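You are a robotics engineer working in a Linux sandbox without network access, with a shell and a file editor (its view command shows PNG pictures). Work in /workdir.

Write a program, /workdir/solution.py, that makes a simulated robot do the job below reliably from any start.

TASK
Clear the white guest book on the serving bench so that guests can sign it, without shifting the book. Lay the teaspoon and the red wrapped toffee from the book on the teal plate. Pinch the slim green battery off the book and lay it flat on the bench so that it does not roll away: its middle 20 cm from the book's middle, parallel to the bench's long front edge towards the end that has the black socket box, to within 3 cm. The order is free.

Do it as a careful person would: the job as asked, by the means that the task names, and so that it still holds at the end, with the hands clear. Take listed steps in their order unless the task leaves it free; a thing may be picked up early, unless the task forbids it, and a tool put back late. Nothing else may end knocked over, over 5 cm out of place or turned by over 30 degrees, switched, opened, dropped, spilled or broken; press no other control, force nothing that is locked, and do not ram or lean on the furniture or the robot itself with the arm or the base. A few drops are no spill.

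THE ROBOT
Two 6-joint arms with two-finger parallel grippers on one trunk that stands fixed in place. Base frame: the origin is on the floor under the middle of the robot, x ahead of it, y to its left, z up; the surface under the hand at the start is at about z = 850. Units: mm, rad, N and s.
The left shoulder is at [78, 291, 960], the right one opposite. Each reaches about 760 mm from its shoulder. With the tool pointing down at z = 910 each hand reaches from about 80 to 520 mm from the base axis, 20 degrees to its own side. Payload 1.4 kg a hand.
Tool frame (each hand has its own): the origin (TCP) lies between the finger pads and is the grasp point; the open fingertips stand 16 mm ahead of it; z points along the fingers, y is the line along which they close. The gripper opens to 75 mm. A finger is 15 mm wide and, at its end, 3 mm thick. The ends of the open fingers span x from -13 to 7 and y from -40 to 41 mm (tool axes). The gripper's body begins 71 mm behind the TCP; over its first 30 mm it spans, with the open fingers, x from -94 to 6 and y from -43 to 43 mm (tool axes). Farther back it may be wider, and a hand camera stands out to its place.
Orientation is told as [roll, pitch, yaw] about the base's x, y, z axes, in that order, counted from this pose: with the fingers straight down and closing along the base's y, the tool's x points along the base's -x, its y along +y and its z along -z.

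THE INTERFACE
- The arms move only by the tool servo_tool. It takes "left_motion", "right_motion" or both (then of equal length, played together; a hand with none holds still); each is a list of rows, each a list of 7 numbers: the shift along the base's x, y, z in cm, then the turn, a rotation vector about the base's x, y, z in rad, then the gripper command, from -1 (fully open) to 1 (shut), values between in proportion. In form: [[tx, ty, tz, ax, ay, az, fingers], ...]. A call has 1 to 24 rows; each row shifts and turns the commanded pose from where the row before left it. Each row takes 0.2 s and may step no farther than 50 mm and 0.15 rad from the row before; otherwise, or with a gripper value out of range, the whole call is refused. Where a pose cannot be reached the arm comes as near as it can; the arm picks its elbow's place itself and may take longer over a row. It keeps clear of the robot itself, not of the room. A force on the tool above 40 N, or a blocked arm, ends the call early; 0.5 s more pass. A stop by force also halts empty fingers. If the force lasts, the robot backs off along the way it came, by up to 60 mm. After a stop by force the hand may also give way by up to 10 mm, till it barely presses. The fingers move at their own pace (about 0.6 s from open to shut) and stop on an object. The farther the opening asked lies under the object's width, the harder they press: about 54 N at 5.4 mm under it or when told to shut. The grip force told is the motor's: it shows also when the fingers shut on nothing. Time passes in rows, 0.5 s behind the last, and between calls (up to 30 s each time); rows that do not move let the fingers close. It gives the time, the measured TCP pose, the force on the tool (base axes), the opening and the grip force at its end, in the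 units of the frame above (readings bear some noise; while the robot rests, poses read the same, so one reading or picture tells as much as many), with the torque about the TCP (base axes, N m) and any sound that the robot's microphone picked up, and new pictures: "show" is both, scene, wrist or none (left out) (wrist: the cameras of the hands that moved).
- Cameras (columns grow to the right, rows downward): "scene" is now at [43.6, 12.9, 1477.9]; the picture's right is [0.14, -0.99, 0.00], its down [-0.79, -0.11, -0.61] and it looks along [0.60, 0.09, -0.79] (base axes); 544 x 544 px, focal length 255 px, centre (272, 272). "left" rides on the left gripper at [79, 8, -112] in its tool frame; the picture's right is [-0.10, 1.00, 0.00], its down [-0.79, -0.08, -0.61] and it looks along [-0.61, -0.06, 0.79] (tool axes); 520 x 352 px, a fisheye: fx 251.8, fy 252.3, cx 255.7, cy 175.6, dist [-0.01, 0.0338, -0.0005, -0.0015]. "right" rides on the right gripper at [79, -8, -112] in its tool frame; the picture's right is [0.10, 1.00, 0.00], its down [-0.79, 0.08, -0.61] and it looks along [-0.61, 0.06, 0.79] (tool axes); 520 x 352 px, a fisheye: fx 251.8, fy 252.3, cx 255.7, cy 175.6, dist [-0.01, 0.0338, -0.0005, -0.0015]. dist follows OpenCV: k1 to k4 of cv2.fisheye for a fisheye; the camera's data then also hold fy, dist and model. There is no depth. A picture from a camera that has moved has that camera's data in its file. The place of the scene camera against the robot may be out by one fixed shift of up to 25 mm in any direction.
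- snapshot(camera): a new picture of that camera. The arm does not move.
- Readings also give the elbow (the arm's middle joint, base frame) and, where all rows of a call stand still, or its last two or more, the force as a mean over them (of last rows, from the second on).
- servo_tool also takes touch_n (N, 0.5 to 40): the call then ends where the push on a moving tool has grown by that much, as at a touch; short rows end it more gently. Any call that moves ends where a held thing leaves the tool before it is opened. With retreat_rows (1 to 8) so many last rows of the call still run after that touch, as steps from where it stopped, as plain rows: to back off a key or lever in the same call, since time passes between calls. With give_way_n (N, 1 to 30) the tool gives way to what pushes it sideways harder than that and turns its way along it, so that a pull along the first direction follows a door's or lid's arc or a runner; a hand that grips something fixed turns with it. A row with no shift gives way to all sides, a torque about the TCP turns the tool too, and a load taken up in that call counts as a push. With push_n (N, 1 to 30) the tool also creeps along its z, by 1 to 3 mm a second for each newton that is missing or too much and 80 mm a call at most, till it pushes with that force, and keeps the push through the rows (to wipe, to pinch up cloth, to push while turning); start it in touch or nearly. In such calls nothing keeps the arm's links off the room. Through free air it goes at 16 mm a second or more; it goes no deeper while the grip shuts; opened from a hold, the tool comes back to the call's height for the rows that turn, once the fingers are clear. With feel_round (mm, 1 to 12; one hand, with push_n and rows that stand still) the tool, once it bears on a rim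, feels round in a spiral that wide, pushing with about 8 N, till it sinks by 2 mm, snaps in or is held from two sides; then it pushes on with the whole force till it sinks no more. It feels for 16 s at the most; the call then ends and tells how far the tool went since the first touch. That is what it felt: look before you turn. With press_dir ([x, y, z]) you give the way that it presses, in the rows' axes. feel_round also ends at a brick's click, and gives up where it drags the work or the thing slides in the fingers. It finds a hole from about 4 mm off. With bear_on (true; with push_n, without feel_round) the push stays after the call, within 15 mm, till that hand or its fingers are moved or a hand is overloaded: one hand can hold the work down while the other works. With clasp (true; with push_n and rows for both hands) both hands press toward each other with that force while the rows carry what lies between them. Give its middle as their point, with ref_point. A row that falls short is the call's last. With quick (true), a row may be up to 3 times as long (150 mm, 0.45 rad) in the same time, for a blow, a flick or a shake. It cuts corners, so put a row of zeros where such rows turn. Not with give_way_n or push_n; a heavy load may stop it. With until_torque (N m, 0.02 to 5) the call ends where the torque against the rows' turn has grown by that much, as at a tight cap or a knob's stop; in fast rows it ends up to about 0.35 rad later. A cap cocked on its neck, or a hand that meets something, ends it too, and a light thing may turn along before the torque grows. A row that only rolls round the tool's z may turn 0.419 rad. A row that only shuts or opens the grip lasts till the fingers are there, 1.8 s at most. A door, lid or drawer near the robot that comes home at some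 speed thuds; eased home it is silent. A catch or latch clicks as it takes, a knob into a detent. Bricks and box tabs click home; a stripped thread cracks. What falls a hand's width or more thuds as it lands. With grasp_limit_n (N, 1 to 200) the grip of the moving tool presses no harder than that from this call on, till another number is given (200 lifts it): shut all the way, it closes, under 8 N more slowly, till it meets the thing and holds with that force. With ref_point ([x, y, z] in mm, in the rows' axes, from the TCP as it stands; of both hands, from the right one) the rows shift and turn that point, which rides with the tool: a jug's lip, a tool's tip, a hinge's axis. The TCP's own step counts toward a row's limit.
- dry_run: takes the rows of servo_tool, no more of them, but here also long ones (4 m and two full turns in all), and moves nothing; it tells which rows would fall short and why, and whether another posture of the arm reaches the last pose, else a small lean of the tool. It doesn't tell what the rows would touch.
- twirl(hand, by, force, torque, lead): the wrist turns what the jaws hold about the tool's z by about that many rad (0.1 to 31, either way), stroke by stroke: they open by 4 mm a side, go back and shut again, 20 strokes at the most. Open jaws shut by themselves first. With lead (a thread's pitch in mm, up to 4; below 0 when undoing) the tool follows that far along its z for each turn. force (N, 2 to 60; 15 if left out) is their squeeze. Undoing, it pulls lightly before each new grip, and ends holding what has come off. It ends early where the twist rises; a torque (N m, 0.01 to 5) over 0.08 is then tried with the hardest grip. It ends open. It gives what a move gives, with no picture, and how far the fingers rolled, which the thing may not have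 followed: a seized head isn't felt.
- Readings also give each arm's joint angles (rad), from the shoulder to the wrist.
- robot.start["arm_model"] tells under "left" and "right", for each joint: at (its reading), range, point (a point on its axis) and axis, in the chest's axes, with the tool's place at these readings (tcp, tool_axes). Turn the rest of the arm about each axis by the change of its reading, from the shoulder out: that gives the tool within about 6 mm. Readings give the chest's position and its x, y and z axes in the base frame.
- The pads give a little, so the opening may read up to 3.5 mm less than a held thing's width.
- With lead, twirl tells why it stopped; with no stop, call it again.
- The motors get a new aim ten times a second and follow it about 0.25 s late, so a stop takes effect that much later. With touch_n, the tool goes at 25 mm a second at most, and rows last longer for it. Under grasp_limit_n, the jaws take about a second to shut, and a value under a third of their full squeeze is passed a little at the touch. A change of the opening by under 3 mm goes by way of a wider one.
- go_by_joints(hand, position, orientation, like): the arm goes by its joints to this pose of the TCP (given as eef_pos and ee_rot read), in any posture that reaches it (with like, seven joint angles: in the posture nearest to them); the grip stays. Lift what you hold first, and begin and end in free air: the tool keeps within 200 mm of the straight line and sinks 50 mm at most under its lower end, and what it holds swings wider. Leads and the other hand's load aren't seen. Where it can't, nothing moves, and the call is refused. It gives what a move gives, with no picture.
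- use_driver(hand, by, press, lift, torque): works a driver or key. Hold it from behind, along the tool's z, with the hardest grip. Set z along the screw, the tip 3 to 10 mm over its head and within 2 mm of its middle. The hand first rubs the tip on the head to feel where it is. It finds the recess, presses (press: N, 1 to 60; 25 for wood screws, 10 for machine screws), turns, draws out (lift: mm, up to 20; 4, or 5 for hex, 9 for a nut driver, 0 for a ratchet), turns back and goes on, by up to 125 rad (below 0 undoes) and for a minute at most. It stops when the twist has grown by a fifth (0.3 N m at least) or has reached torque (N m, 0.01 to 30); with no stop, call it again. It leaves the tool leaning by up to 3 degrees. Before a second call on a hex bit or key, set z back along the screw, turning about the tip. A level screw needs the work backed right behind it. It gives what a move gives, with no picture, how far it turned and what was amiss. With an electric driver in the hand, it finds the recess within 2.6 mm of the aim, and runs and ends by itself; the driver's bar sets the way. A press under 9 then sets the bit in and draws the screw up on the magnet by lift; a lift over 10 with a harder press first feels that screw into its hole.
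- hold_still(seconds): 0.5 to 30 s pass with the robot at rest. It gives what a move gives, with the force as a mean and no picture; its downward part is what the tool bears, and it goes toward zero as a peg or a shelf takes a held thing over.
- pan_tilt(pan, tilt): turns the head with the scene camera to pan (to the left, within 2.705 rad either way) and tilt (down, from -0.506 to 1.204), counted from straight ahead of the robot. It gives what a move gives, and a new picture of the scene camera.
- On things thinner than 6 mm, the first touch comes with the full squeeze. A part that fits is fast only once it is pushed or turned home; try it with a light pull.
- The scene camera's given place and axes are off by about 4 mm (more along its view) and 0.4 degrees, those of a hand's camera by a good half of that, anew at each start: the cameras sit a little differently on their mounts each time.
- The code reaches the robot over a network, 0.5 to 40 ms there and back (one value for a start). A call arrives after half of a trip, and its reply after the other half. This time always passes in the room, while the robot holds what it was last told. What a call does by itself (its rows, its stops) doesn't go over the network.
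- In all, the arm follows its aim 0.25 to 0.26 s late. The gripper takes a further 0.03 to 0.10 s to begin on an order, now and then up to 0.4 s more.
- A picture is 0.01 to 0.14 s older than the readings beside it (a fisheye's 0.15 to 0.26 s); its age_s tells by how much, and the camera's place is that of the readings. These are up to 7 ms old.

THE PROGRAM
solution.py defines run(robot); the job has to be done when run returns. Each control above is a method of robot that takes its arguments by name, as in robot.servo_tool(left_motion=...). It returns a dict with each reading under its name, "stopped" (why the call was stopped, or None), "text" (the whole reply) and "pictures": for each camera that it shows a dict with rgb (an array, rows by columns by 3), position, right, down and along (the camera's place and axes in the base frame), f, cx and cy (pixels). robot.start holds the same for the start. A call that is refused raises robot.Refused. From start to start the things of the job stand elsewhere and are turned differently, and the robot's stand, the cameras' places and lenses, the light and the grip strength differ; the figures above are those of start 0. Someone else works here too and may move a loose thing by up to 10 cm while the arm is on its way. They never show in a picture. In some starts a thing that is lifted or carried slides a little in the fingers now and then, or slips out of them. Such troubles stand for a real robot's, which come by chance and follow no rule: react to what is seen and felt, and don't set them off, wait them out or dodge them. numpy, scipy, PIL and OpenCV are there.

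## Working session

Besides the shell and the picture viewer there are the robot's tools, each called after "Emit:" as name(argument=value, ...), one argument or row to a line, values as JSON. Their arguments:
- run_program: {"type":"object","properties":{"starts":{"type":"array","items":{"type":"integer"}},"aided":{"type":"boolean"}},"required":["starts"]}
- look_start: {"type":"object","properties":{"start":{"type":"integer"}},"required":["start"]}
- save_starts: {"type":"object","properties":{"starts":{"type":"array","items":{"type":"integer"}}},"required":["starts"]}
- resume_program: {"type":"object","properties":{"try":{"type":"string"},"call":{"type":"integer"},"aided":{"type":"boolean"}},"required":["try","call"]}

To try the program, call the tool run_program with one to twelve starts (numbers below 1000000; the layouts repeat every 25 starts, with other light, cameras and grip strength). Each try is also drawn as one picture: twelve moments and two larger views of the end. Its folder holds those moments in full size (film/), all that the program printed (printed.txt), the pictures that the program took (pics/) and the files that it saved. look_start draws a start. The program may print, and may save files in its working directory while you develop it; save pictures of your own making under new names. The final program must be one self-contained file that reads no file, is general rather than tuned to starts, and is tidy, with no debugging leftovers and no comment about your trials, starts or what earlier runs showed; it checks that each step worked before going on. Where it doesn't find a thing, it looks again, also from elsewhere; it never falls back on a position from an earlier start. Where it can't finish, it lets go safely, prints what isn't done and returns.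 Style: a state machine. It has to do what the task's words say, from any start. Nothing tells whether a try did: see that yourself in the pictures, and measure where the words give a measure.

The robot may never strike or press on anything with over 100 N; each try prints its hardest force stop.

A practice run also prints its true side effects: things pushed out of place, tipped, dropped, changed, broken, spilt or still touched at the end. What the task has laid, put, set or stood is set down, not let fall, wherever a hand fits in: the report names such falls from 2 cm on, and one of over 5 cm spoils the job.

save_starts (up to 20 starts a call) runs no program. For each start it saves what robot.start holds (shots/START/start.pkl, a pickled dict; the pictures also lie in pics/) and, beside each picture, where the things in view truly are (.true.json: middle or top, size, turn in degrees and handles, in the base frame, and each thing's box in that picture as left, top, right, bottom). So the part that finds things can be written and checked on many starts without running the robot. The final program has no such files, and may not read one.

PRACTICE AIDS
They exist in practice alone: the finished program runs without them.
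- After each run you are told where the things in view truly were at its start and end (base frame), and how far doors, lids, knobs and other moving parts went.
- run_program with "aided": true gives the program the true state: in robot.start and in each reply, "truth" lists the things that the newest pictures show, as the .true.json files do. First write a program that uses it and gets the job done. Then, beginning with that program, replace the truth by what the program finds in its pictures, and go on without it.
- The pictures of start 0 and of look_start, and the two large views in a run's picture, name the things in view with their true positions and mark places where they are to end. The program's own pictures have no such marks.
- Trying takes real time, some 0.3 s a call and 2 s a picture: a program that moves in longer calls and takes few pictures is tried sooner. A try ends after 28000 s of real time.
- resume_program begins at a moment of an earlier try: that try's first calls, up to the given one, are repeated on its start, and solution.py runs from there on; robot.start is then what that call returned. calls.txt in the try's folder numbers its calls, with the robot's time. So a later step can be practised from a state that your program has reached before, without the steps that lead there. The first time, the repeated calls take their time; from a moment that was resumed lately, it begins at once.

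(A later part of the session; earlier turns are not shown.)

```bash
cd /workdir && cat src/c_arm.py src/d_plan.py
```

```text
# ---------------------------------------------------------------- moving

class Interrupted(Exception):
    """A move was cut short, or can't be made."""


class Arm:
    """One arm. Poses are true ones, in the frame of the layout: the read pose plus its error."""

    FRICTION_LAG = np.array([3.0, 12.0, 9.0, 6.5, 5.0, 4.0]) * 1e-3
    ELBOW, LEAST_ELBOW_BEND = 2, 0.5

    def __init__(self, robot, side):
        self.robot, self.side = robot, side
        model, chest = robot.start["arm_model"][side], np.array(robot.start["chest position"])
        self.real = np.linalg.norm(model["axis"], axis=1) > 0.5
        self.model_angles, self.limits, axes, points = (
            np.array(model[key], float)[self.real] for key in ("at", "range", "axis", "point"))
        self.joint_axes, self.joint_points = axes / distance(axes, 0)[:, None], points + chest
        self.model_tcp = model["tcp"] + chest
        self.model_tool = Rotation.from_matrix(np.array(model["tool_axes"]).T).as_matrix()
        self.shoulder = self.joint_points[0, :2]
        self.reply = robot.start
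        self.error = np.zeros(6)        # true pose less read pose: a shift and a turn about the TCP
        self.error_known = False
        camera, (tcp, tool) = View(robot.start["pictures"][side]), self.read_pose
        self.mount, self.mount_axes = tool.T @ (camera.origin - tcp), tool.T @ camera.axes
        self.fitted_mounts = []
        self.lead = np.zeros(6)         # how far each joint's command is ahead of the joint
        self.opening = FULL_GAP
        self.parked = False

    def forward(self, angles):
        """The TCP, the tool's axes and the Jacobian at these joint angles."""
        turn, shift, axes, points = np.eye(3), np.zeros(3), [], []
        for axis, point, change in zip(self.joint_axes, self.joint_points, angles - self.model_angles):
            axes.append(turn @ axis)
            points.append(turn @ point + shift)
            turn = turn @ rotation(axis * change)
            shift = points[-1] - turn @ point
        tcp = turn @ self.model_tcp + shift
        return tcp, turn @ self.model_tool, np.c_[np.cross(axes, tcp - points), axes].T

    def inverse(self, tcp, tool, angles):
        """The joint angles for a read pose, starting from the given ones, or None."""
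        weights = np.repeat([1.0, 200.0], 3)
        lowest, highest = self.limits.T.copy()
        lowest[self.ELBOW] = 0.28
        for _ in range(20):
            at, axes, jacobian = self.forward(angles)
            miss = weights * np.r_[tcp - at, rotation_vector(tool @ axes.T)]
            if np.abs(miss).max() < 0.02:
                return angles
            jacobian = weights[:, None] * jacobian
            step = np.linalg.solve(jacobian.T @ jacobian + 20 * np.eye(6), jacobian.T @ miss)
            angles = np.clip(angles + step / max(1, np.abs(step).max() / 0.5), lowest, highest)
        return None

    def as_read(self, tcp, tool):
        return tcp - self.error[:3], rotation(-self.error[3:]) @ tool

    def reaches(self, tcp, tool):
        """Whether the pose can be taken with some room left in every joint."""
        angles = self.inverse(*self.as_read(tcp, tool), self.model_angles)
        return (angles is not None and angles[self.ELBOW] > self.LEAST_ELBOW_BEND
                and np.abs(angles[:, None] - self.limits).min() > 0.06)

    def reading(self, name):
        return self.reply[f"{self.side}_{name}"]

    @property
    def gap(self):
        return self.reading("finger_gap")

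    @property
    def read_pose(self):
        turn = Rotation.from_euler("xyz", self.reading("ee_rot")).as_matrix()
        return np.array(self.reading("eef_pos"), float), turn @ TOOL_DOWN

    @property
    def tcp(self):
        return self.read_pose[0] + self.error[:3]

    @property
    def tool(self):
        return rotation(self.error[3:]) @ self.read_pose[1]

    @property
    def angles(self):
        read = np.array(self.reading("joint angles"))[self.real]
        exact = self.inverse(*self.read_pose, read)
        return read if exact is None else exact

    def play(self, steps, **options):
        """Sends steps of the commanded pose (mm, rad), cut to the sizes that a call takes."""
        rows = []
        for step in np.array(steps, float):
            parts = int(max(distance(step[:3], 0) / 45, distance(step[3:], 0) / 0.14)) + 1
            row = [*(step[:3] / parts / 10), *(step[3:] / parts), 1 - 2 * self.opening / FULL_GAP]
            rows += [[float(value) for value in row]] * parts
        for first in range(0, len(rows), 24):
            self.reply = self.robot.servo_tool(**{f"{self.side}_motion": rows[first:first + 24]}, **options)
            self.parked = False
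            if self.reply["stopped"]:
                self.lead = np.zeros(6)
                raise Interrupted(self.reply["stopped"])

    def follow(self, path):
        """Leads the joints along a path, each ahead of its aim by the lag that friction gives."""
        poses = [self.forward(path[0] + self.lead)]
        for before, angles in zip(path, path[1:]):
            self.lead = np.clip(self.lead + 6 * (angles - before), -self.FRICTION_LAG, self.FRICTION_LAG)
            poses.append(self.forward(angles + self.lead))
        self.play([np.r_[b[0] - a[0], rotation_vector(b[1] @ a[1].T)] for a, b in zip(poses, poses[1:])])
        self.lead = self.lead + 0.6 * (path[-1] - self.angles)

    def move(self, tcp, tool, pace=20.0):
        """Goes straight to a pose, easing in and out, at a mean pace in mm a row."""
        start, start_tool = self.read_pose
        goal, goal_tool = self.as_read(tcp, tool)
        turn = rotation_vector(goal_tool @ start_tool.T)
        count = int(max(distance(goal, start) / pace, distance(turn, 0) / 0.07)) + 1
        path = [self.angles]
        for part in 0.5 - 0.5 * np.cos(np.pi * np.arange(1, count + 1) / count):
            angles = self.inverse(start + part * (goal - start), rotation(part * turn) @ start_tool, path[-1])
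            if angles is not None:
                path.append(angles)
        if angles is None:
            raise Interrupted("the pose is out of reach")
        self.follow(path)

    def shift(self, step):
        """Shifts the commanded pose without turning it, which the joints follow most evenly."""
        before = self.angles
        self.play([[*step, 0, 0, 0]])
        commanded = np.linalg.solve(self.forward(before)[2], [*step, 0, 0, 0])
        self.lead = np.clip(self.lead + commanded - (self.angles - before),
                            -2 * self.FRICTION_LAG, 2 * self.FRICTION_LAG)

    def creep(self, tcp, within):
        """Closes in on a point in small shifts, sinking only while above it. Backs off if blocked."""
        commanded = self.tcp
        for _ in range(16):
            miss = tcp - self.tcp
            if np.all(np.abs(miss) < within):
                return
            if distance(commanded, self.tcp) > 16:
                self.shift(self.tcp - commanded)
                raise Interrupted("something is in the fingers' way")
            step = 0.65 * miss
            step[2] = max(step[2], -6 if distance(miss[:2], 0) < 3 else -2)
            self.shift(step)
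            commanded = commanded + step

    def rise_to(self, z, pace=8.0):
        """Goes straight up, as far towards z as the arm reaches."""
        tcp, tool = self.tcp, self.tool
        for height in np.arange(z, tcp[2] + 3, -8.0):
            goal = at_height(tcp[:2], height)
            if self.inverse(*self.as_read(goal, tool), self.angles) is not None:
                self.move(goal, tool, pace)
                return

    def touch_down(self, tcp):
        """Sinks towards a point till the hand stops following, then takes the pressure off."""
        sunk, heights = [0.0], [self.tcp[2]]
        while heights[-1] > tcp[2] - 14 and len(heights) < 60:
            miss = tcp - self.tcp
            steer = np.clip(0.5 * miss[:2], -1.5, 1.5) * (miss[2] < -6)
            step = 3.5 if miss[2] < -9 else 2.0
            self.shift(at_height(steer, -step))
            sunk.append(sunk[-1] + step)
            heights.append(self.tcp[2])
            behind = np.add(sunk, heights)
            pressed = behind[-1] - behind[-8:].min()
            stalled = len(heights) > 2 and heights[-3] - heights[-1] < 1
            if stalled and (heights[-1] < tcp[2] + 2.5 or pressed > 12):
                self.shift(min(pressed, behind[-1] - behind[-3] + 6) * UP)
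                return True
        return False

    def set_fingers(self, opening, rows=2, **options):
        self.opening = float(np.clip(opening, 0, FULL_GAP))
        self.play(np.zeros((rows, 6)), **options)

    def park(self):
        """Lifts the hand off the bench and draws it aside, out of the head camera's view."""
        if self.parked:
            return
        self.rise_to(BOOK_Z + 75)
        tcp, outward = self.tcp, np.sign(self.shoulder[1])
        if tcp[2] < BOOK_Z + 120:
            inward = 70 * (self.shoulder - tcp[:2]) / distance(self.shoulder, tcp[:2])
            self.move(at_height(tcp[:2] + inward, BOOK_Z + 110), self.tool)
        self.opening = FULL_GAP
        self.move(np.array([290, 450 * outward, 1010.0]), tool_axes(0.2, 0.3 * outward), 26)
        self.parked, self.error_known = True, False

    def view(self):
        """A new picture from the hand, with the camera's mount checked against the fingertips."""
        self.play(np.zeros((1, 6)), show="wrist")
        seen = (self.reply["pictures"][self.side], *self.read_pose, self.gap)
        fitted = HandView(*seen, self.mount, self.mount_axes).fitted_mount() if self.gap > 24 else None
        if fitted is not None:
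            self.fitted_mounts.append(fitted)
        mount = np.median(self.fitted_mounts, axis=0) if self.fitted_mounts else self.mount
        return HandView(*seen, mount, self.mount_axes)


# ---------------------------------------------------------------- planning

PAD = np.array([0.0, 0.0, 9.5])     # the middle of what the pads cover of a low thing, in the tool
CAMERA = np.array([79.0, 0.0, -112.0])
TIP_CLEARANCE = 2.8
LOOK_HEIGHT, READY_HEIGHT = 48.0, 22.0
TILTS = np.radians([25, 29, 33, 37, 41, 44, 47, 50])
cheapest = itemgetter(0)


@dataclass
class Grip:
    """A way to pinch a thing: where along it, the hand's yaw against it, opening and tilt."""
    along: float
    aside: float
    yaw: float
    opening: float
    lift: float = 0.0       # how much higher than usual the fingertips stay
    tilt: float = 0.0

    def tips(self, thing):
        """The point under the pads' middle, at the height of the fingertips."""
        point = thing.point(self.along) + self.aside * heading(thing.yaw + np.pi / 2)
        return at_height(point, thing.ground(self.along) + TIP_CLEARANCE + self.lift)

    def pose(self, thing):
        tool = tool_axes(self.tilt, thing.yaw + self.yaw)
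        tip_drop = -(tool @ [FINGER[0, 2], 0, FINGER[0, 0]])[2]
        return self.tips(thing) - at_height((tool @ PAD)[:2], -tip_drop), tool


@dataclass
class Transfer:
    arm: Arm
    grip: Grip
    goal: Thing
    goal_tilt: float
    cost: float


def crowding(layout, thing, grip):
    """How near the fingers come to anything else while they sink and close: 0 is free, 1 a hit."""
    tips = grip.tips(thing)
    for margin, verdict in ((0, 1.0), (2, 0.5), (4, 0.2), (8, 0.05)):
        ahead = np.linspace(-25 - margin, 9 + margin, 14)
        aside = np.linspace(-1, 1, 41) * (grip.opening / 2 + 4 + margin)
        swept = tips[:2] + np.stack(np.meshgrid(ahead, aside), -1) @ turn2(thing.yaw + grip.yaw).T
        underside = tips[2] + 1.2 * np.maximum(-9 - margin - ahead, 0)
        if np.any(layout.top(swept, thing.kind) > underside + 0.4 * margin):
            return verdict
    return 0.0


def grips(layout, thing):
    """The least crowded grip for each yaw of the hand, with its cost, the best first."""
    kind, options = thing.kind, []
    along, wide, middle, high = kind.stations.T

    def lifts(place):
        return [lift for lift in (0, 3, 6) if lift <= max(np.interp(place, along, middle) - 3, 0)]

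    for yaw in (0, np.pi):
        for slant in (0,) if kind is SPOON else (0, -0.25, 0.25):
            options.append([(rank + (22 - spare) / 4 + 30 * abs(slant) + 2 * lift,
                             Grip(place, 0, yaw + slant, 2 * np.interp(place, along, wide) + spare, lift))
                            for rank, place in enumerate(kind.pinches)
                            for spare in (22, 15, 9) for lift in lifts(place)])
        if kind is not SPOON:
            options.append([(15 + abs(aside) + 2 * lift, Grip(0, aside, yaw + np.pi / 2, 2 * along[-1] + 16, lift))
                            for aside in (0, -3, 3, -6, 6) for lift in lifts(0)])
    bests = []
    for choices in options:
        best = (100, None)
        for cost, grip in sorted(choices, key=cheapest):
            if cost < best[0]:
                best = min(best, (cost + 100 * crowding(layout, thing, grip), grip), key=cheapest)
        bests.append(best)
    return sorted((best for best in bests if best[1]), key=cheapest)


def workable(layout, arm, thing, grip):
    """Whether the arm reaches the grip and the way down to it, with its camera clear."""
    tcp, tool = grip.pose(thing)
    camera = tcp + tool @ CAMERA
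    under_camera = layout.top(camera[:2] + 22 * CIRCLE[::6], thing.kind).max()
    return (camera[2] - 24 > under_camera
            and arm.reaches(tcp + (LOOK_HEIGHT - 10) * UP, tool) and arm.reaches(tcp, tool))


def elbow_room(layout, thing):
    """The least distance from a thing's middle line to that of any other."""
    def line(some):
        return some.point(np.linspace(*some.kind.stations[[0, -1], 0], 15))
    return min([distance(line(thing)[:, None], line(other)).min()
                for other in layout.things.values() if other.kind is not thing.kind], default=np.inf)


def final_places(layout, kind, yaw):
    """Where the thing may end, lying at this yaw, with a cost each."""
    if kind is BATTERY:
        spots = layout.battery_goal() + np.vstack([[0, 0], 12 * CIRCLE[::12]])
        places = [Thing(kind, spot, yaw, BENCH_Z) for spot in spots]
        return [(distance(place.xy, spots[0]) / 4, place) for place in places
                if elbow_room(layout, place) > 22 and layout.surface(place.xy) == BENCH_Z]
    aside = heading(yaw + np.pi / 2)
    if kind is SPOON:
        middle = layout.plate + 6 * heading(yaw)
        spots = [(abs(shift) / 5, middle + shift * aside) for shift in (0, -15, 15, -30, 30)]
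    else:
        spots = [(0, layout.plate + 46 * way) for way in CIRCLE[::6]] + [(2, layout.plate)]
    places = [(cost, Thing(kind, spot, yaw, PLATE_FLOOR_Z)) for cost, spot in spots]
    return [(cost + max(0, 44 - elbow_room(layout, place)) / 2, place) for cost, place in places
            if elbow_room(layout, place) > 26]


def relay_places(layout, thing, yaw):
    """Level, free places before the robot where the other hand can take the thing over."""
    places = []
    for spot in np.mgrid[380:620:20, -120:140:20].reshape(2, -1).T.astype(float):
        place = Thing(thing.kind, spot, yaw, float(layout.surface(spot)))
        ends = place.point(thing.kind.stations[[0, -1], 0] * 0.8)
        around = np.vstack([ends, spot + 30 * CIRCLE[::6]])
        if (np.all(layout.surface(around) == place.z) and layout.behind_edge(around).min() > 30
                and elbow_room(layout, place) > 35 and distance(spot, thing.xy) > 40):
            places.append((40 + (spot[0] + abs(spot[1])) / 20, place))
    return places


def plan_goal(layout, arm, thing, grip, relay):
    """The best place and tilt to set the thing down at with this grip, with its cost, or None."""
    tilt = min(grip.tilt, max(TILTS[3], grip.tilt - 0.2)) if thing.kind is TOFFEE else grip.tilt
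    target = layout.battery_goal() if thing.kind is BATTERY else layout.plate
    outward = np.arctan2(*(target - arm.shoulder)[::-1])
    square = layout.edge_yaw if thing.kind is BATTERY else outward
    options = []
    for extra, yaw in ((0, thing.yaw), (3, square - grip.yaw)):
        places = relay_places(layout, thing, yaw) if relay else final_places(layout, thing.kind, yaw)
        twist = abs(wrap(yaw + grip.yaw - square))
        options += [(cost + extra + 6 * twist ** 2 + distance(place.xy, thing.xy) / 100, place)
                    for cost, place in places]
    for cost, place in sorted(options, key=cheapest)[:6]:
        if workable(layout, arm, place, replace(grip, tilt=tilt)):
            return place, tilt, cost
    return None


def plan_transfer(layout, arms, thing):
    """Chooses arm, grip and goal for a thing: straight to its place if possible. Or None."""
    options = grips(layout, thing)
    for relay in (False, True):
        best = None
        for arm in arms:
            outward = np.arctan2(*(thing.xy - arm.shoulder)[::-1])
            for cost, grip in options:
                twist = abs(wrap(thing.yaw + grip.yaw - outward))
                for tilt in TILTS if twist < 2.0 else ():
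                    so_far = cost + 3 * twist + 25 * (tilt - TILTS[0])
                    if best and so_far > best.cost:
                        break
                    tilted = replace(grip, tilt=tilt)
                    goal = workable(layout, arm, thing, tilted) and plan_goal(layout, arm, thing, tilted, relay)
                    if goal and (not best or so_far + goal[2] < best.cost):
                        best = Transfer(arm, tilted, goal[0], goal[1], so_far + goal[2])
        if best:
            return best
    return None
```

```bash
cd /workdir && cat src/e_job.py src/z_debug.py
```

```text
# ---------------------------------------------------------------- the job

class State(Enum):
    SURVEY = auto()
    SEARCH = auto()
    CHOOSE = auto()
    APPROACH = auto()
    STRADDLE = auto()
    PINCH = auto()
    CARRY = auto()
    SET_DOWN = auto()
    RELEASE = auto()
    RECOVER = auto()
    FINISH = auto()
    END = auto()


class Job:
    HEAD_POSES = ((0.1, 0.95), (-0.2, 0.85), (0.35, 1.05), (0.0, 0.7))
    MOST_ATTEMPTS = 6
    GRIP_FORCE = 25.0

    def __init__(self, robot):
        self.robot = robot
        self.arms = [Arm(robot, side) for side in ("left", "right")]
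        self.layout = None
        self.attempts = dict.fromkeys(KINDS, 0)
        self.kind = self.transfer = None
        self.held_at = None         # the point under the held thing's middle, in the tool
        self.laid = set()           # the kinds that were last set down, not dropped
        self.phantoms = []          # things that the head showed where a hand then found none
        self.troubles = 0

    def run(self):
        state = State.SURVEY
        while state is not State.END:
            try:
                state = getattr(self, state.name.lower())()
            except (Interrupted, self.robot.Refused) as trouble:
                print(f"{state.name.lower()}: {trouble}")
                self.troubles += 1
                state = State.END if state is State.FINISH else State.RECOVER
        left = [kind.name for kind in KINDS if not (self.layout and self.layout.in_place(kind))]
        print("Not done: " + ", ".join(left) if left else "Done: the book is clear and all things are in place.")

    @property
    def arm(self):
        return self.transfer.arm

    @property
    def thing(self):
        return self.layout.things[self.kind]

    def holding(self):
        return self.held_at is not None and self.arm.gap > self.kind.least_gap

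    def look(self, arm):
        """Takes a hand picture and corrects the hand's error and the plate's place from it."""
        layout, view = self.layout, arm.view()
        guess = np.r_[arm.error, layout.book, layout.book_yaw, layout.plate]
        shift, turn, trial_turns = 4, 0.02, np.zeros((1, 3))
        if not arm.error_known:
            shift, turn, trial_turns = 10, 0.05, 0.06 * np.vstack([trial_turns, np.eye(3), -np.eye(3)])
            view.correct(guess)
            top = TopView(view, layout.book, 190, BOOK_Z, 2.5)
            score, book, _ = top.search(top.whiteness(), BOOK_OUTLINE, [layout.book_yaw], 15,
                                        distance(top.xy, layout.book) < 50)
            guess[:2] += (layout.book - book) * (score > 0.45)
        spread = np.array([shift] * 3 + [turn] * 3 + [0.01, 0.01, 1e-4, 6, 6])
        fit = max((align(view, guess + np.pad(trial, (3, 5)), spread) for trial in trial_turns), key=Fit.support)
        if fit.on_plate < 25:
            view.correct(fit.state)
            top = TopView(view, layout.plate, 240, PLATE_RIM_Z, 2.5)
            score, plate, _ = top.search(top.tealness(), PLATE_OUTLINE, [0], 15,
                                         distance(top.xy, layout.plate) < 130)
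            if score > 0.45:
                fit = max(fit, align(view, np.r_[fit.state[:9], plate], spread), key=Fit.support)
        if fit.on_book >= 22 or (arm.error_known and fit.on_plate >= 22):
            arm.error, arm.error_known = fit.state[:6], True
            if fit.on_plate >= 22:
                layout.plate = fit.state[9:]
        view.correct(arm.error)
        return view

    def track(self, view, spot, kinds):
        """Updates the things near a spot from a hand's view. Returns the kinds that it shows."""
        layout, shown = self.layout, []
        for kind, known in list(layout.things.items()):
            if kind in kinds and distance(known.xy, spot) < 130:
                thing, score = settle_thing(view, layout, known)
                if score < (0.5 if kind is SPOON else 0.35):
                    found = find_thing(view, layout, kind, known.xy, 130 + kind.stations[-1, 0])
                    thing, score = max((thing, score), found, key=itemgetter(1))
                if score > kind.least_score:
                    layout.things[kind] = thing
                    shown.append(kind)
        return shown

    def sight(self, must_show=True):
        """Looks at the thing to be pinched and its neighbours. Returns how far it has shifted."""
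        before, view = self.thing, self.look(self.arm)
        if not self.arm.error_known:
            raise Interrupted("the book isn't where it was")
        if self.kind not in self.track(view, before.xy, KINDS) and must_show:
            self.phantoms.append(before)
            raise Interrupted(f"the {self.kind.name} isn't where it was")
        return distance(self.thing.xy, before.xy)

    def missing(self):
        return [kind for kind in KINDS if kind not in self.layout.things]

    def survey(self):
        """With both hands out of the way, maps the bench; turns the head for what is missing."""
        for arm in self.arms:
            arm.park()
        self.layout = None
        for pan, tilt in self.HEAD_POSES:
            layout = map_bench(self.robot.pan_tilt(pan=pan, tilt=tilt)["pictures"]["scene"])
            if layout is None:
                continue
            self.layout, seen = self.layout or layout, layout.things
            layout.things = {}
            for kind in set(seen) & set(self.missing()):
                thing = replace(seen[kind], xy=seen[kind].xy + self.layout.book - layout.book)
                if not any(ghost.kind is kind and distance(ghost.xy, thing.xy) < 10 for ghost in self.phantoms):
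                    self.layout.things[kind] = thing
            if not self.missing():
                return State.CHOOSE
        return State.SEARCH if self.layout else State.FINISH

    def search(self):
        """Looks from close by, with the hand cameras, for things that the head doesn't show."""
        layout = self.layout
        for spot in (layout.book, layout.plate, layout.battery_goal()):
            arm = min(self.arms, key=lambda arm: distance(arm.shoulder, spot))
            outward = np.arctan2(*(spot - arm.shoulder)[::-1])
            arm.move(at_height(spot - 40 * heading(outward), BOOK_Z + 100), tool_axes(TILTS[2], outward))
            view = self.look(arm)
            for kind in self.missing():
                thing, score = find_thing(view, layout, kind, spot, 200)
                if score > kind.least_score + 0.1:
                    layout.things[kind] = thing
            arm.park()
            if not self.missing():
                break
        return State.CHOOSE

    def choose(self):
        """Takes the first thing that is out of place and can be got at."""
        transfers = []
        for kind in KINDS:
            done = kind in self.laid and self.layout.in_place(kind)
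            if kind in self.layout.things and not done and self.attempts[kind] < self.MOST_ATTEMPTS:
                transfer = plan_transfer(self.layout, self.arms, self.layout.things[kind])
                if transfer:
                    transfers.append(transfer)
                    if transfer.cost < 25:
                        break
        if not transfers:
            return State.FINISH
        self.transfer = min(transfers, key=lambda transfer: transfer.cost)
        self.kind = self.transfer.goal.kind
        self.attempts[self.kind] += 1
        return State.APPROACH

    def approach(self):
        """Hovers over the thing and looks, until the thing is where the hand expects it."""
        arm = self.arm
        for _ in range(4):
            tcp, tool = self.transfer.grip.pose(self.thing)
            tcp[2] = max(tcp[2] + LOOK_HEIGHT - 10, BOOK_Z + 56)
            if arm.parked:
                back = 60 * (arm.shoulder - tcp[:2]) / distance(arm.shoulder, tcp[:2])
                arm.move(tcp + [*back, 35], tool, 26)
            arm.opening = self.transfer.grip.opening
            arm.move(tcp, tool, 14)
            self.sight()
            transfer = plan_transfer(self.layout, [arm], self.thing)
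            if transfer is None or transfer.cost > self.transfer.cost + 30:
                raise Interrupted(f"the {self.kind.name} needs another plan")
            self.transfer = transfer
            goal, goal_tool = transfer.grip.pose(self.thing)
            if distance(goal[:2], arm.tcp[:2]) < 35 and distance(rotation_vector(goal_tool @ arm.tool.T), 0) < 0.3:
                return State.STRADDLE
        raise Interrupted(f"the {self.kind.name} doesn't keep still")

    def straddle(self):
        """Lowers the open fingers round the thing, just clear of what it lies on."""
        arm, grip = self.arm, self.transfer.grip
        arm.opening = grip.opening
        tcp, tool = grip.pose(self.thing)
        arm.move(tcp + READY_HEIGHT * UP, tool, 7)
        if self.sight() > 8:
            return State.APPROACH
        for _ in range(3):
            arm.creep(grip.pose(self.thing)[0], np.array([2, 2, 1.2]))
            if self.sight(must_show=False) > 8:
                arm.rise_to(tcp[2] + READY_HEIGHT + 10)
                return State.APPROACH
            tcp, tool = grip.pose(self.thing)
            if distance(tcp[:2], arm.tcp[:2]) < 4 and abs(tcp[2] - arm.tcp[2]) < 1.8:
                return State.PINCH
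        raise Interrupted(f"the fingers don't get round the {self.kind.name}")

    def pinch(self):
        """Centres the fingers, so that closing doesn't push the thing, and shuts them."""
        arm, along = self.arm, self.transfer.grip.along
        for _ in range(10):
            thing, line = self.thing, arm.tool[:, 1]
            off_centre = (at_height(thing.point(along), thing.ground(along) + 7) - arm.tcp) @ line
            if abs(off_centre) < (0.4 if self.kind is SPOON else 1.2):
                break
            arm.shift(np.clip(off_centre, -1, 1) * line)
            self.sight(must_show=False)
        self.held_at = arm.tool.T @ (at_height(thing.xy, thing.ground(self.kind.feet).min()) - arm.tcp)
        self.laid.discard(self.kind)
        arm.set_fingers(0, 6, grasp_limit_n=self.GRIP_FORCE)
        if not self.holding():
            raise Interrupted(f"the fingers missed the {self.kind.name}")
        return State.CARRY

    def goal_pose(self, lift):
        goal = self.transfer.goal
        tool = tool_axes(self.transfer.goal_tilt, goal.yaw + self.transfer.grip.yaw)
        return at_height(goal.xy, goal.z + lift) - tool @ self.held_at, tool

    def carry(self):
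        """Carries the thing just clear of what is on the way, and checks that the goal holds."""
        arm, layout, transfer = self.arm, self.layout, self.transfer
        for _ in range(3):
            goal, start = transfer.goal, arm.tcp + arm.tool @ self.held_at
            way = np.linspace(start[:2], goal.xy, 30)[:, None, None]
            reach = self.kind.stations[-1, 0] + 15
            swept = way + np.multiply.outer(np.linspace(0, reach, 8), CIRCLE[::4])
            clear_z = layout.top(swept, self.kind).max() + 14
            arm.rise_to(arm.tcp[2] + clear_z - start[2], 5)
            arm.move(*self.goal_pose(clear_z - goal.z), 13)
            if not self.holding():
                raise Interrupted(f"the {self.kind.name} has slipped out")
            plate = layout.plate
            self.track(self.look(arm), goal.xy, set(KINDS) - {self.kind})
            if goal.z == PLATE_FLOOR_Z:
                goal.xy = goal.xy + layout.plate - plate
            if elbow_room(layout, goal) < 21 or layout.surface(goal.xy) != goal.z:
                plan = plan_goal(layout, arm, goal, transfer.grip, False) \
                    or plan_goal(layout, arm, goal, transfer.grip, True)
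                if plan is None:
                    break
                transfer.goal, transfer.goal_tilt, _ = plan
            if distance(self.goal_pose(0)[0][:2], arm.tcp[:2]) < 20:
                return State.SET_DOWN
        raise Interrupted(f"the place for the {self.kind.name} isn't free")

    def set_down(self):
        self.arm.move(*self.goal_pose(17), 6)
        if not self.arm.touch_down(self.goal_pose(0)[0]):
            raise Interrupted(f"nothing bears the {self.kind.name}")
        return State.RELEASE

    def release(self):
        """Opens a little and lets the thing come to rest between the fingers, then draws off."""
        arm = self.arm
        self.held_at = None
        self.laid.add(self.kind)
        width = arm.gap
        arm.set_fingers(width + 5, 5)
        arm.set_fingers(max(self.transfer.grip.opening, width + 12), 3)
        arm.rise_to(arm.tcp[2] + 25, 4)
        return State.SURVEY

    def recover(self):
        """Lets go safely of whatever is held, and starts again from a fresh look."""
        if self.troubles > 14:
            return State.FINISH
        if self.transfer and self.arm.opening == 0:
            if self.holding():
                under = self.arm.tcp + self.arm.tool @ self.held_at
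                self.arm.touch_down(self.arm.tcp + (self.layout.surface(under[:2]) - under[2]) * UP)
                return State.RELEASE
            self.held_at = None
            self.arm.set_fingers(self.transfer.grip.opening, 3)
        return State.SURVEY

    def finish(self):
        for arm in self.arms:
            arm.park()
        return State.END


def run(robot):
    Job(robot).run()


# ======== development only ========
import pickle as _pk, time as _time
_LOG=[]; _EV=[]; _OUT=[]; _print=print
def print(*a):
    x=' '.join(map(str,a)); _OUT.append(x)
    if not x.startswith((' ','[','cpu')) or '!!' in x: _print(x[:200])
_N={'teaspoon':'teaspoon','toffee':'wrapped toffee','battery':'aa battery'}
def _f(a,n=1): return np.round(np.asarray(a,float),n).tolist()
class _Spy:
    def __init__(s,r): s._r=r; s.start=r.start; s.Refused=r.Refused; s.truth={}; s.t=0; s.n=0; s._see(r.start)
    def _see(s,rep):
        s.t=rep['t']
        s.truth.update({t['name']:t for t in rep.get('truth',[])})
    def __getattr__(s,name):
        def call(**kw):
            rep=getattr(s._r,name)(**kw); s.n+=1; s._see(rep); _LOG.append((name,kw,rep))
            if rep.get('stopped') or 'sound' in rep['text']: print('   !!',s.t,[l for l in rep['text'].split('\n') if not l.startswith(('left_','right_','chest','head','t:'))])
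            return rep
        return call
def _wrap(cls,name,after):
    f=getattr(cls,name)
    def g(self,*a,**k):
        out=f(self,*a,**k); after(self,out,*a,**k); return out
    setattr(cls,name,g)
def _things(job):
    L=job.layout;T=job.robot.truth;out=[]
    d=L.book-T['guest book']['centre'][:2] if 'guest book' in T else np.zeros(2)
    for k,t in sorted(L.things.items(),key=lambda i:i[0] is not job.kind):
        x=f"{k.name[:3]} {_f(t.xy-d)} {np.degrees(wrap(t.yaw)):.1f} z{t.z:.0f} s{getattr(t,'score',0):.2f}"
        if _N[k.name] in T: u=T[_N[k.name]]; x+=f" (true {_f(u['centre'],0)} {u['yaw']:.0f} tilt {u['tilt']})"
        out.append(x)
    return ' | '.join(out)
for _s in State:
    if _s is not State.END:
        def _mk(name,f):
            def g(self):
                print(f'[{self.robot.t:.1f} #{self.robot.n}] {name}'); return f(self)
            return g
        setattr(Job,_s.name.lower(),_mk(_s.name,getattr(Job,_s.name.lower())))
_al=align; _FITS=[]
def align(view,guess,spread):
    out=_al(view,guess,spread); _FITS.append((out,guess,spread)); return out
def _look(j,view,arm):
    out,guess,spread=max(_FITS,key=lambda f:f[0].support()); L=j.layout; s=np.r_[arm.error,L.book,L.book_yaw,L.plate]
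    _EV.append(dict(n=len(_LOG),state=s,guess=guess,spread=spread,origin=view.origin,axes=view.axes,things={k.name:(t.xy,t.yaw,t.z) for k,t in L.things.items()},edge=(L.edge_yaw,L.edge_offset)))
    print('    look',len(_LOG),_f(s[:3]),_f(np.degrees(s[3:6])),'plate',_f(s[9:]-s[6:8]),int(out.on_book),int(out.on_plate),[int(f[0].support()) for f in _FITS] if len(_FITS)>1 else ''); _FITS.clear()
_wrap(Job,'look',_look)
_wrap(Job,'survey',lambda j,o:_FITS.clear())
_ft=fit_thing
def fit_thing(view,guess,*a,**k):
    t,s=_ft(view,guess,*a,**k); t.score=s; return t,s
_wrap(Job,'sight',lambda j,o,**k: print('    sight',_things(j),'mount',_f([m-j.arm.mount for m in j.arm.fitted_mounts[-1:]]),len(j.arm.fitted_mounts)))
_wrap(Job,'survey',lambda j,o: j.layout and print('    survey book',_f(j.layout.book),'edge',_f(np.degrees(j.layout.edge_yaw)),_f(j.layout.book[0]-j.layout.edge_offset),_things(j),'goal miss',_f(j.layout.things[BATTERY].xy-j.layout.battery_goal()) if BATTERY in j.layout.things else None))
def _tr(j,o):
    t=j.transfer
    if t and o is not State.FINISH: print('    plan',j.kind.name,t.arm.side,'along',t.grip.along,'aside',t.grip.aside,'yaw',_f(np.degrees(wrap(t.grip.yaw))),'open',_f(t.grip.opening),'lift',t.grip.lift,'tilt',_f(np.degrees([t.grip.tilt,t.goal_tilt])),'goal',_f(t.goal.xy),_f(np.degrees(wrap(t.goal.yaw))),'cost',_f(t.cost))
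_wrap(Job,'choose',_tr);_wrap(Job,'approach',_tr)
_wrap(Arm,'move',lambda a,o,p,R,*x: print('      move',_f(p,0),'err',_f(a.tcp-p),_f(np.degrees(rotation_vector(a.tool@R.T))),'elbow',_f(a.angles[2],2)))
_wrap(Arm,'shift',lambda a,o,d: print('        shift',_f(d),_f(a.tcp)))
_wrap(Arm,'creep',lambda a,o,p,w: print('      creep',o,'err',_f(a.tcp-p)))
_wrap(Arm,'set_fingers',lambda a,o,*x,**k: print('      fingers',_f(x[0]),'gap',a.gap,a.reading('grasp_force'),_f(a.tcp)))
_wrap(Arm,'touch_down',lambda a,o,z: print('      touch',o,'z-expected',_f(a.tcp-z),_f([r[2][a.side+'_eef_pos'][2]+a.error[2]-z[2] for r in _LOG[-9:] if a.side+'_eef_pos' in r[2]])))
def run(robot):
    t0=_time.process_time(); job=Job(_Spy(robot))
    try: job.run()
    finally:
        print('cpu',round(_time.process_time()-t0,1)); _pk.dump(dict(start=robot.start,log=_LOG,ev=_EV),open('log.pkl','wb'))
        open('trace.txt','w').write('\n'.join(_OUT)+'\n')
```

```bash
cd /workdir && cat t_align.py && cat summ.py && cat ov.py && ls runs && grep -v -e shift -e move runs/017_start9/trace.txt | cut -c1-200 | head -90
```

```text
import sys,pickle,glob,numpy as np,types
from multiprocessing import Pool
def load(path,**kw):
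    m=types.ModuleType('m'); sys.modules['m']=m; exec(open('src/a_head.py').read()+open(path).read(),m.__dict__); m.__dict__.update(kw); return m
def views(S,run):
    d=pickle.load(open(run+'/log.pkl','rb'))
    T={t['name']:t for t in d['start']['truth']}; i=0
    for e in d['ev']:
        while i<e['n']: T.update({t['name']:t for t in d['log'][i][2].get('truth',[])}); i+=1
        rep=d['log'][e['n']-1][2]; side=list(rep['pictures'])[0]; pic=rep['pictures'][side]
        if side=='scene': continue
        tcp=np.array(rep[side+'_eef_pos']); tool=S.Rotation.from_euler('xyz',rep[side+'_ee_rot']).as_matrix()@S.TOOL_DOWN
        st=e['state']; R=S.rotation(st[3:6])
        v=S.HandView(pic,tcp,tool,rep[side+'_finger_gap'],tool.T@R.T@(e['origin']-tcp-st[:3]),tool.T@R.T@e['axes'])
        v.correct(st); yield e,v,dict(T),side,rep
def work(a):
    run,path,kw=a; S=load(path,**kw); out=[]; rng=np.random.default_rng(0)
    for e,v,T,side,rep in list(views(S,run))[::2]:
        spread=np.array([4]*3+[.02]*3+[.01,.01,1e-4,6,6])
        g=e['state'].copy(); off=g[6:8]-T['guest book']['centre'][:2]; g[9:]=T['side plate']['centre'][:2]+off
        g[:6]+=rng.normal(size=6)*[2,2,2,.008,.008,.008]
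        f=S.align(v,g,spread); s=f.state; v.correct(s); errs=[]
        t=T['wrapped toffee']
        if t['centre'][2]==867 and abs(t['tilt'])<20 and rep[side+'_finger_gap']>16:
            th,sc=S.fit_thing(v,S.Thing(S.TOFFEE,np.array(t['centre'][:2])+off,np.radians(t['yaw']),861.))
            if sc>.4: errs.append(th.xy-off-t['centre'][:2])
        out.append((run[5:],e['n'],side,s[:6]-e['state'][:6],f.on_book,f.on_plate,s[9:]-off-T['side plate']['centre'][:2],errs))
    return out
if __name__=='__main__':
    runs=[r for p in sys.argv[1].split(',') for r in sorted(glob.glob(f'runs/{p}*'))]
    for path,kw in [('src/b_see.py',dict(KG=k)) for k in map(float,sys.argv[2].split(','))]:
        with Pool(2) as p: res=sum(p.map(work,[(r,path,kw) for r in runs]),[])
        pl=np.array([r[6] for r in res if r[5]>=22]); er=np.array([x for r in res for x in r[7]])
        print(path,kw,len(res),'book n',np.mean([r[4] for r in res]).round(1),'plate n',np.mean([r[5] for r in res]).round(1),'plate',pl.mean(0).round(1),pl.std(0).round(1),'toffee',len(er),er.mean(0).round(2),er.std(0).round(2))
        for r in res:
            if np.abs(r[3][:3]).max()>5 or np.abs(r[6]).max()>5 or any(np.abs(x).max()>3 for x in r[7]): print('   ',r[:3],r[3][:3].round(1),np.degrees(r[3][3:]).round(1),r[4],r[5],r[6].round(1),[x.round(1) for x in r[7]])
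"""summ.py run-prefix : end state from the logged truth"""
import sys,glob,pickle,numpy as np
for p in sys.argv[1:]:
  for run in sorted(glob.glob(f'runs/{p}*'),key=lambda r:int(r.split('start')[1])):
    d=pickle.load(open(run+'/log.pkl','rb')); T0={t['name']:t for t in d['start']['truth']}; T=dict(T0)
    for n,k,r in d['log']:
        for t in r.get('truth',[]): T[t['name']]=t; T0.setdefault(t['name'],t)
    c=lambda n,T=T:np.array(T[n]['centre'][:2]); b=c('guest book'); pl=c('side plate')
    tr=[l for l in open(run+'/printed.txt').read().split('\n') if l and '!!' not in l and not l.startswith('Done')]
    print(run[5:],f"t{r['t']:.0f} book",b-c('guest book',T0),T['guest book']['yaw'],'plate',pl-c('side plate',T0),'| bat',c('aa battery')-b+[0,200],'| spoon',c('teaspoon')-pl,'tilt',T['teaspoon']['tilt'],'| tof',c('wrapped toffee')-pl,'tilt',T['wrapped toffee']['tilt'],[l[:60] for l in tr])
"""ov.py run n1 n2 ... : overlay of true things on hand pictures (log index)"""
import sys,pickle,numpy as np,cv2
import solution as S
from scipy.spatial.transform import Rotation as Rot
run=sys.argv[1]; d=pickle.load(open(f'runs/{run}/log.pkl','rb'))
evs=[e for e in d['ev'] if 'scene' not in d['log'][e['n']-1][2]['pictures']]
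N={'teaspoon':S.SPOON,'wrapped toffee':S.TOFFEE,'aa battery':S.BATTERY}
if len(sys.argv)<3: print([e['n'] for e in evs]); sys.exit()
tiles=[]
for n in map(int,sys.argv[2:]):
    e=[e for e in evs if e['n']==n][0]; rep=d['log'][n-1][2]; side=list(rep['pictures'])[0]; pic=rep['pictures'][side]
    v=S.View(pic); v.origin=e['origin']; v.axes=e['axes']
    Z=2; im=cv2.resize(pic['rgb'],None,fx=Z,fy=Z,interpolation=cv2.INTER_CUBIC).copy()
    st=e['state']; pts,_,_=S.landmark_edges(st[6:8],st[8],st[9:])
    for p in v.project(pts): cv2.circle(im,tuple(np.round((p+.5)*Z-.5).astype(int).tolist()),1,(255,0,255),-1)
    T={t['name']:t for t in rep.get('truth',[])}
    if 'guest book' in T:
        sh=st[6:8]-T['guest book']['centre'][:2]
        for name,k in N.items():
            if name in T:
                t=T[name]; z=861 if t['centre'][2]>866 else 855 if t['centre'][2]>860 else 850
                th=S.Thing(k,np.array(t['centre'][:2])+sh,np.radians(t['yaw']),z)
                m=np.zeros(im.shape[:2],np.uint8); S.fill_sections(m,(v.project(S.body_sections(th))+.5)*Z-.5)
                cs,_=cv2.findContours(m,cv2.RETR_EXTERNAL,cv2.CHAIN_APPROX_NONE); cv2.drawContours(im,cs,-1,(255,255,0),1)
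    im=im[::-1,::-1][60:704].copy()
    cv2.putText(im,str(n),(5,20),0,.7,(255,255,255),2); tiles.append(im)
if len(tiles)%2: tiles.append(tiles[0]*0)
cv2.imwrite('pics/ov.png',np.vstack([np.hstack(tiles[i:i+2]) for i in range(0,len(tiles),2)])[...,::-1])
002_start1
004_start0
005_start18
006_start0
007_start0
008_start0
009_start0
010_start0
011_start0
012_start0
013_start0
014_start0
015_start0
015_start1
015_start18
016_start2
016_start3
016_start4
016_start5
016_start6
016_start7
017_start10
017_start11
017_start12
017_start13
017_start3
017_start6
017_start8
017_start9
[0.0 #0] SURVEY
    survey book [554.7, -55.3] edge 0.0 136.0 bat [560.6, -114.7] -0.7 z861 s0.00 (true [556.0, -115.0, 868.0] 0 tilt 0) | tof [557.0, -41.0] -1.9 z861 s0.00 (true [556.0, -40.0, 867.0] 0 tilt 0) | te
[5.7 #3] CHOOSE
    plan battery right along 0 aside 0 yaw 0.0 open 36.4 lift 0 tilt [25.0, 25.0] goal [554.7, -255.3] -0.7 cost 2.5
[5.7 #3] APPROACH
    look 6 [-2.2, 1.4, 2.9] [-0.7, -0.7, 0.7] plate [-35.9, 244.2] 69 25 [94, 94, 94, 94, 94, 94, 94]
    sight bat [554.3, -114.9] 0.0 z861 s0.69 (true [556.0, -115.0, 868.0] 0 tilt 0) | tof [556.5, -39.6] 1.3 z861 s0.78 (true [556.0, -40.0, 867.0] 0 tilt 0) | tea [555.2, 14.1] -0.2 z861 s0.54 (true 
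    plan battery right along 0 aside 0 yaw 0.0 open 36.4 lift 0 tilt [25.0, 25.0] goal [554.7, -255.3] 0.0 cost 2.5
[14.0 #6] STRADDLE
    look 8 [-2.5, 2.1, 2.1] [-0.8, -0.7, 0.8] plate [-35.6, 244.5] 75 25 
    sight bat [553.8, -114.7] -0.3 z861 s0.62 (true [556.0, -115.0, 868.0] 0 tilt 0) | tof [556.1, -39.9] 1.5 z861 s0.80 (true [556.0, -40.0, 867.0] 0 tilt 0) | tea [555.0, 14.1] -0.3 z861 s0.51 (true
      creep None err [-0.1, -0.1, 0.3]
    look 14 [-2.6, 2.0, 2.3] [-0.8, -0.8, 0.6] plate [-35.4, 244.4] 72 22 
    sight bat [553.8, -114.7] -1.5 z861 s0.52 (true [556.0, -115.0, 868.0] 0 tilt 0) | tof [556.1, -39.9] 1.5 z861 s0.79 (true [556.0, -40.0, 867.0] 0 tilt 0) | tea [554.0, 13.9] -0.3 z861 s0.46 (true
[23.1 #14] PINCH
      fingers 0.0 gap 13.3 23.0 [548.8, -116.1, 880.6]
[27.3 #15] CARRY
    look 18 [-2.3, 3.4, 1.7] [-1.0, -1.2, 0.2] plate [-35.4, 244.4] 53 0 
[32.2 #18] SET_DOWN
      touch True z-expected [2.6, -0.7, -2.9] [5.3, 4.1, 2.1, 1.1, -2.0, -3.0, -3.3, -3.3, -2.9]
[42.5 #31] RELEASE
      fingers 18.3 gap 18.4 0.0 [552.9, -253.3, 867.8]
      fingers 36.4 gap 36.2 0.0 [553.0, -248.5, 868.3]
[47.5 #34] SURVEY
    survey book [554.4, -54.9] edge 0.0 136.0 bat [555.0, -251.2] -2.8 z850 s0.00 (true [561.0, -253.0, 857.0] 1 tilt 13) | tof [555.1, -40.2] 172.6 z861 s0.00 (true [556.0, -40.0, 867.0] 0 tilt 0) | 
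[54.5 #38] CHOOSE
    plan teaspoon left along 10 aside 0 yaw 0.0 open 25.8 lift 0 tilt [33.0, 33.0] goal [525.6, 187.6] 0.0 cost 7.2
[54.5 #38] APPROACH
    look 41 [5.1, -2.8, -15.9] [-3.7, 5.0, 1.3] plate [-34.9, 242.5] 30 8 [15, 37, 35, 19, 38, 31, 37]
    sight tea [666.7, -82.5] -103.4 z850 s0.35 (true [556.0, 15.0, 868.0] 0 tilt 0) | bat [555.0, -251.2] -2.8 z850 s0.00 (true [561.0, -253.0, 857.0] 1 tilt 13) | tof [517.3, -14.6] -179.5 z861 s0.43
approach: the teaspoon needs another plan
[63.2 #41] RECOVER
[63.2 #41] SURVEY
    survey book [554.4, -55.0] edge 0.0 136.0 tea [556.2, 14.8] 0.0 z861 s0.00 (true [556.0, 15.0, 868.0] 0 tilt 0) | bat [555.8, -251.1] -2.5 z850 s0.00 (true [561.0, -253.0, 857.0] 1 tilt 13) | tof 
[78.9 #45] CHOOSE
    plan teaspoon left along 10 aside 0 yaw 0.0 open 25.8 lift 0 tilt [33.0, 33.0] goal [525.5, 187.6] 0.0 cost 7.2
[78.9 #45] APPROACH
    look 48 [11.7, -2.7, -28.0] [-1.8, 9.1, 1.6] plate [-34.8, 242.5] 27 11 [23, 38, 35, 23, 38, 24, 35]
    sight tea [728.7, 117.0] 16.1 z850 s0.31 (true [556.0, 15.0, 868.0] 0 tilt 0) | bat [555.8, -251.1] -2.5 z850 s0.00 (true [561.0, -253.0, 857.0] 1 tilt 13) | tof [525.3, -15.8] -179.7 z861 s0.43 (
approach: the teaspoon needs another plan
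[87.4 #48] RECOVER
[87.4 #48] SURVEY
    survey book [554.3, -54.9] edge 0.0 136.0 tea [556.2, 14.8] 0.0 z861 s0.00 (true [556.0, 15.0, 868.0] 0 tilt 0) | bat [555.0, -252.1] 0.2 z850 s0.00 (true [561.0, -253.0, 857.0] 1 tilt 13) | tof [
[102.7 #52] CHOOSE
    plan teaspoon left along 10 aside 0 yaw 0.0 open 25.8 lift 0 tilt [25.0, 25.0] goal [525.5, 187.6] 0.0 cost 3.7
[102.7 #52] APPROACH
    look 55 [13.3, -2.8, -36.0] [-3.9, 7.4, 0.3] plate [-34.9, 242.5] 31 7 [38, 34, 35, 36, 35, 36, 35]
approach: the teaspoon isn't where it was
[111.3 #55] RECOVER
[111.3 #55] SURVEY
    survey book [554.3, -54.8] edge 0.0 136.0 bat [556.0, -251.2] -2.8 z850 s0.00 (true [561.0, -253.0, 857.0] 1 tilt 13) | tof [555.1, -40.2] 172.6 z861 s0.00 (true [556.0, -40.0, 867.0] 0 tilt 0) go
[136.3 #62] SEARCH
    look 64 [-2.3, 0.7, 3.3] [-1.0, -1.0, 0.1] plate [-35.8, 243.5] 79 72 [151, 151, 151, 151, 151, 151, 151]
[151.5 #66] CHOOSE
    plan teaspoon left along 10 aside 0 yaw 0.0 open 25.8 lift 0 tilt [29.0, 29.0] goal [524.5, 188.7] -0.4 cost 5.4
[151.5 #66] APPROACH
    look 69 [17.7, -0.9, -37.1] [-4.0, 8.9, 1.1] plate [-35.8, 243.5] 28 9 [36, 34, 35, 37, 36, 33, 36]
approach: the teaspoon isn't where it was
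[158.2 #69] RECOVER
[158.2 #69] SURVEY
    survey book [554.5, -54.6] edge 0.0 136.0 bat [555.8, -252.1] 0.2 z850 s0.00 (true [561.0, -253.0, 857.0] 1 tilt 13) | tof [557.0, -40.4] 6.1 z861 s0.00 (true [556.0, -40.0, 867.0] 0 tilt 0) goal 
[181.7 #76] SEARCH
    look 78 [-2.1, 0.5, 3.6] [-0.9, -1.0, 0.2] plate [-35.6, 243.7] 78 72 [150, 150, 150, 150, 150, 150, 150]
[196.9 #80] CHOOSE
    plan teaspoon left along 10 aside 0 yaw 0.0 open 25.8 lift 0 tilt [29.0, 29.0] goal [524.9, 189.1] -0.5 cost 5.4
[196.9 #80] APPROACH
    look 83 [23.0, 0.4, -42.5] [-3.9, 10.0, 0.8] plate [-35.6, 243.7] 30 8 [34, 38, 34, 36, 35, 34, 38]
approach: the teaspoon isn't where it was
[203.8 #83] RECOVER
[203.8 #83] SURVEY
    survey book [554.7, -54.6] edge 0.0 136.0 bat [554.8, -252.2] 0.3 z850 s0.00 (true [561.0, -253.0, 857.0] 1 tilt 13) | tof [557.2, -40.4] -1.1 z861 s0.00 (true [556.0, -40.0, 867.0] 0 tilt 0) goal
[227.5 #90] SEARCH
    look 92 [-2.5, 0.8, 3.2] [-0.9, -0.9, 0.1] plate [-35.3, 243.7] 78 72 [150, 150, 150, 150, 150, 150, 150]
[241.8 #94] CHOOSE
    plan teaspoon left along 10 aside 0 yaw 0.0 open 25.8 lift 0 tilt [25.0, 25.0] goal [525.4, 189.1] -0.8 cost 3.6
[241.8 #94] APPROACH
    look 97 [28.3, -0.4, -42.7] [-4.4, 10.8, 1.0] plate [-35.3, 243.7] 33 8 [40, 41, 32, 32, 38, 38, 38]
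    sight tea [691.0, 125.7] -12.2 z850 s0.30 (true [556.0, 15.0, 868.0] 0 tilt 0) | bat [554.8, -252.2] 0.3 z850 s0.00 (true [561.0, -253.0, 857.0] 1 tilt 13) | tof [521.5, -11.1] -0.2 z861 s0.37 (tr
    look 99 [28.3, -0.4, -42.7] [-4.4, 10.8, 1.0] plate [-35.3, 243.7] 15 0 
    sight tea [848.3, 186.5] 5.5 z850 s0.32 (true [556.0, 15.0, 868.0] 0 tilt 0) | bat [554.8, -252.2] 0.3 z850 s0.00 (true [561.0, -253.0, 857.0] 1 tilt 13) | tof [521.5, -11.1] -0.2 z861 s0.37 (true
approach: the teaspoon needs another plan
[258.5 #99] RECOVER
[258.5 #99] SURVEY
    survey book [554.5, -54.9] edge 0.0 136.0 bat [555.8, -252.1] 0.2 z850 s0.00 (true [561.0, -253.0, 857.0] 1 tilt 13) | tof [557.0, -40.6] -3.2 z861 s0.00 (true [556.0, -40.0, 867.0] 0 tilt 0) goal
[278.3 #106] SEARCH
    look 108 [-2.9, 0.5, 3.4] [-0.9, -1.0, 0.1] plate [-35.7, 243.7] 78 72 [150, 150, 150, 150, 150, 150, 150]
[293.0 #110] CHOOSE
    plan toffee left along 0 aside 0 yaw 0.0 open 37.0 lift 0 tilt [33.0, 33.0] goal [518.7, 142.8] -3.2 cost 7.2
[293.0 #110] APPROACH
    look 113 [24.3, 15.1, -36.7] [-3.8, 8.1, 3.9] plate [-35.7, 243.7] 30 5 [30, 33, 33, 31, 17, 35, 26]
```

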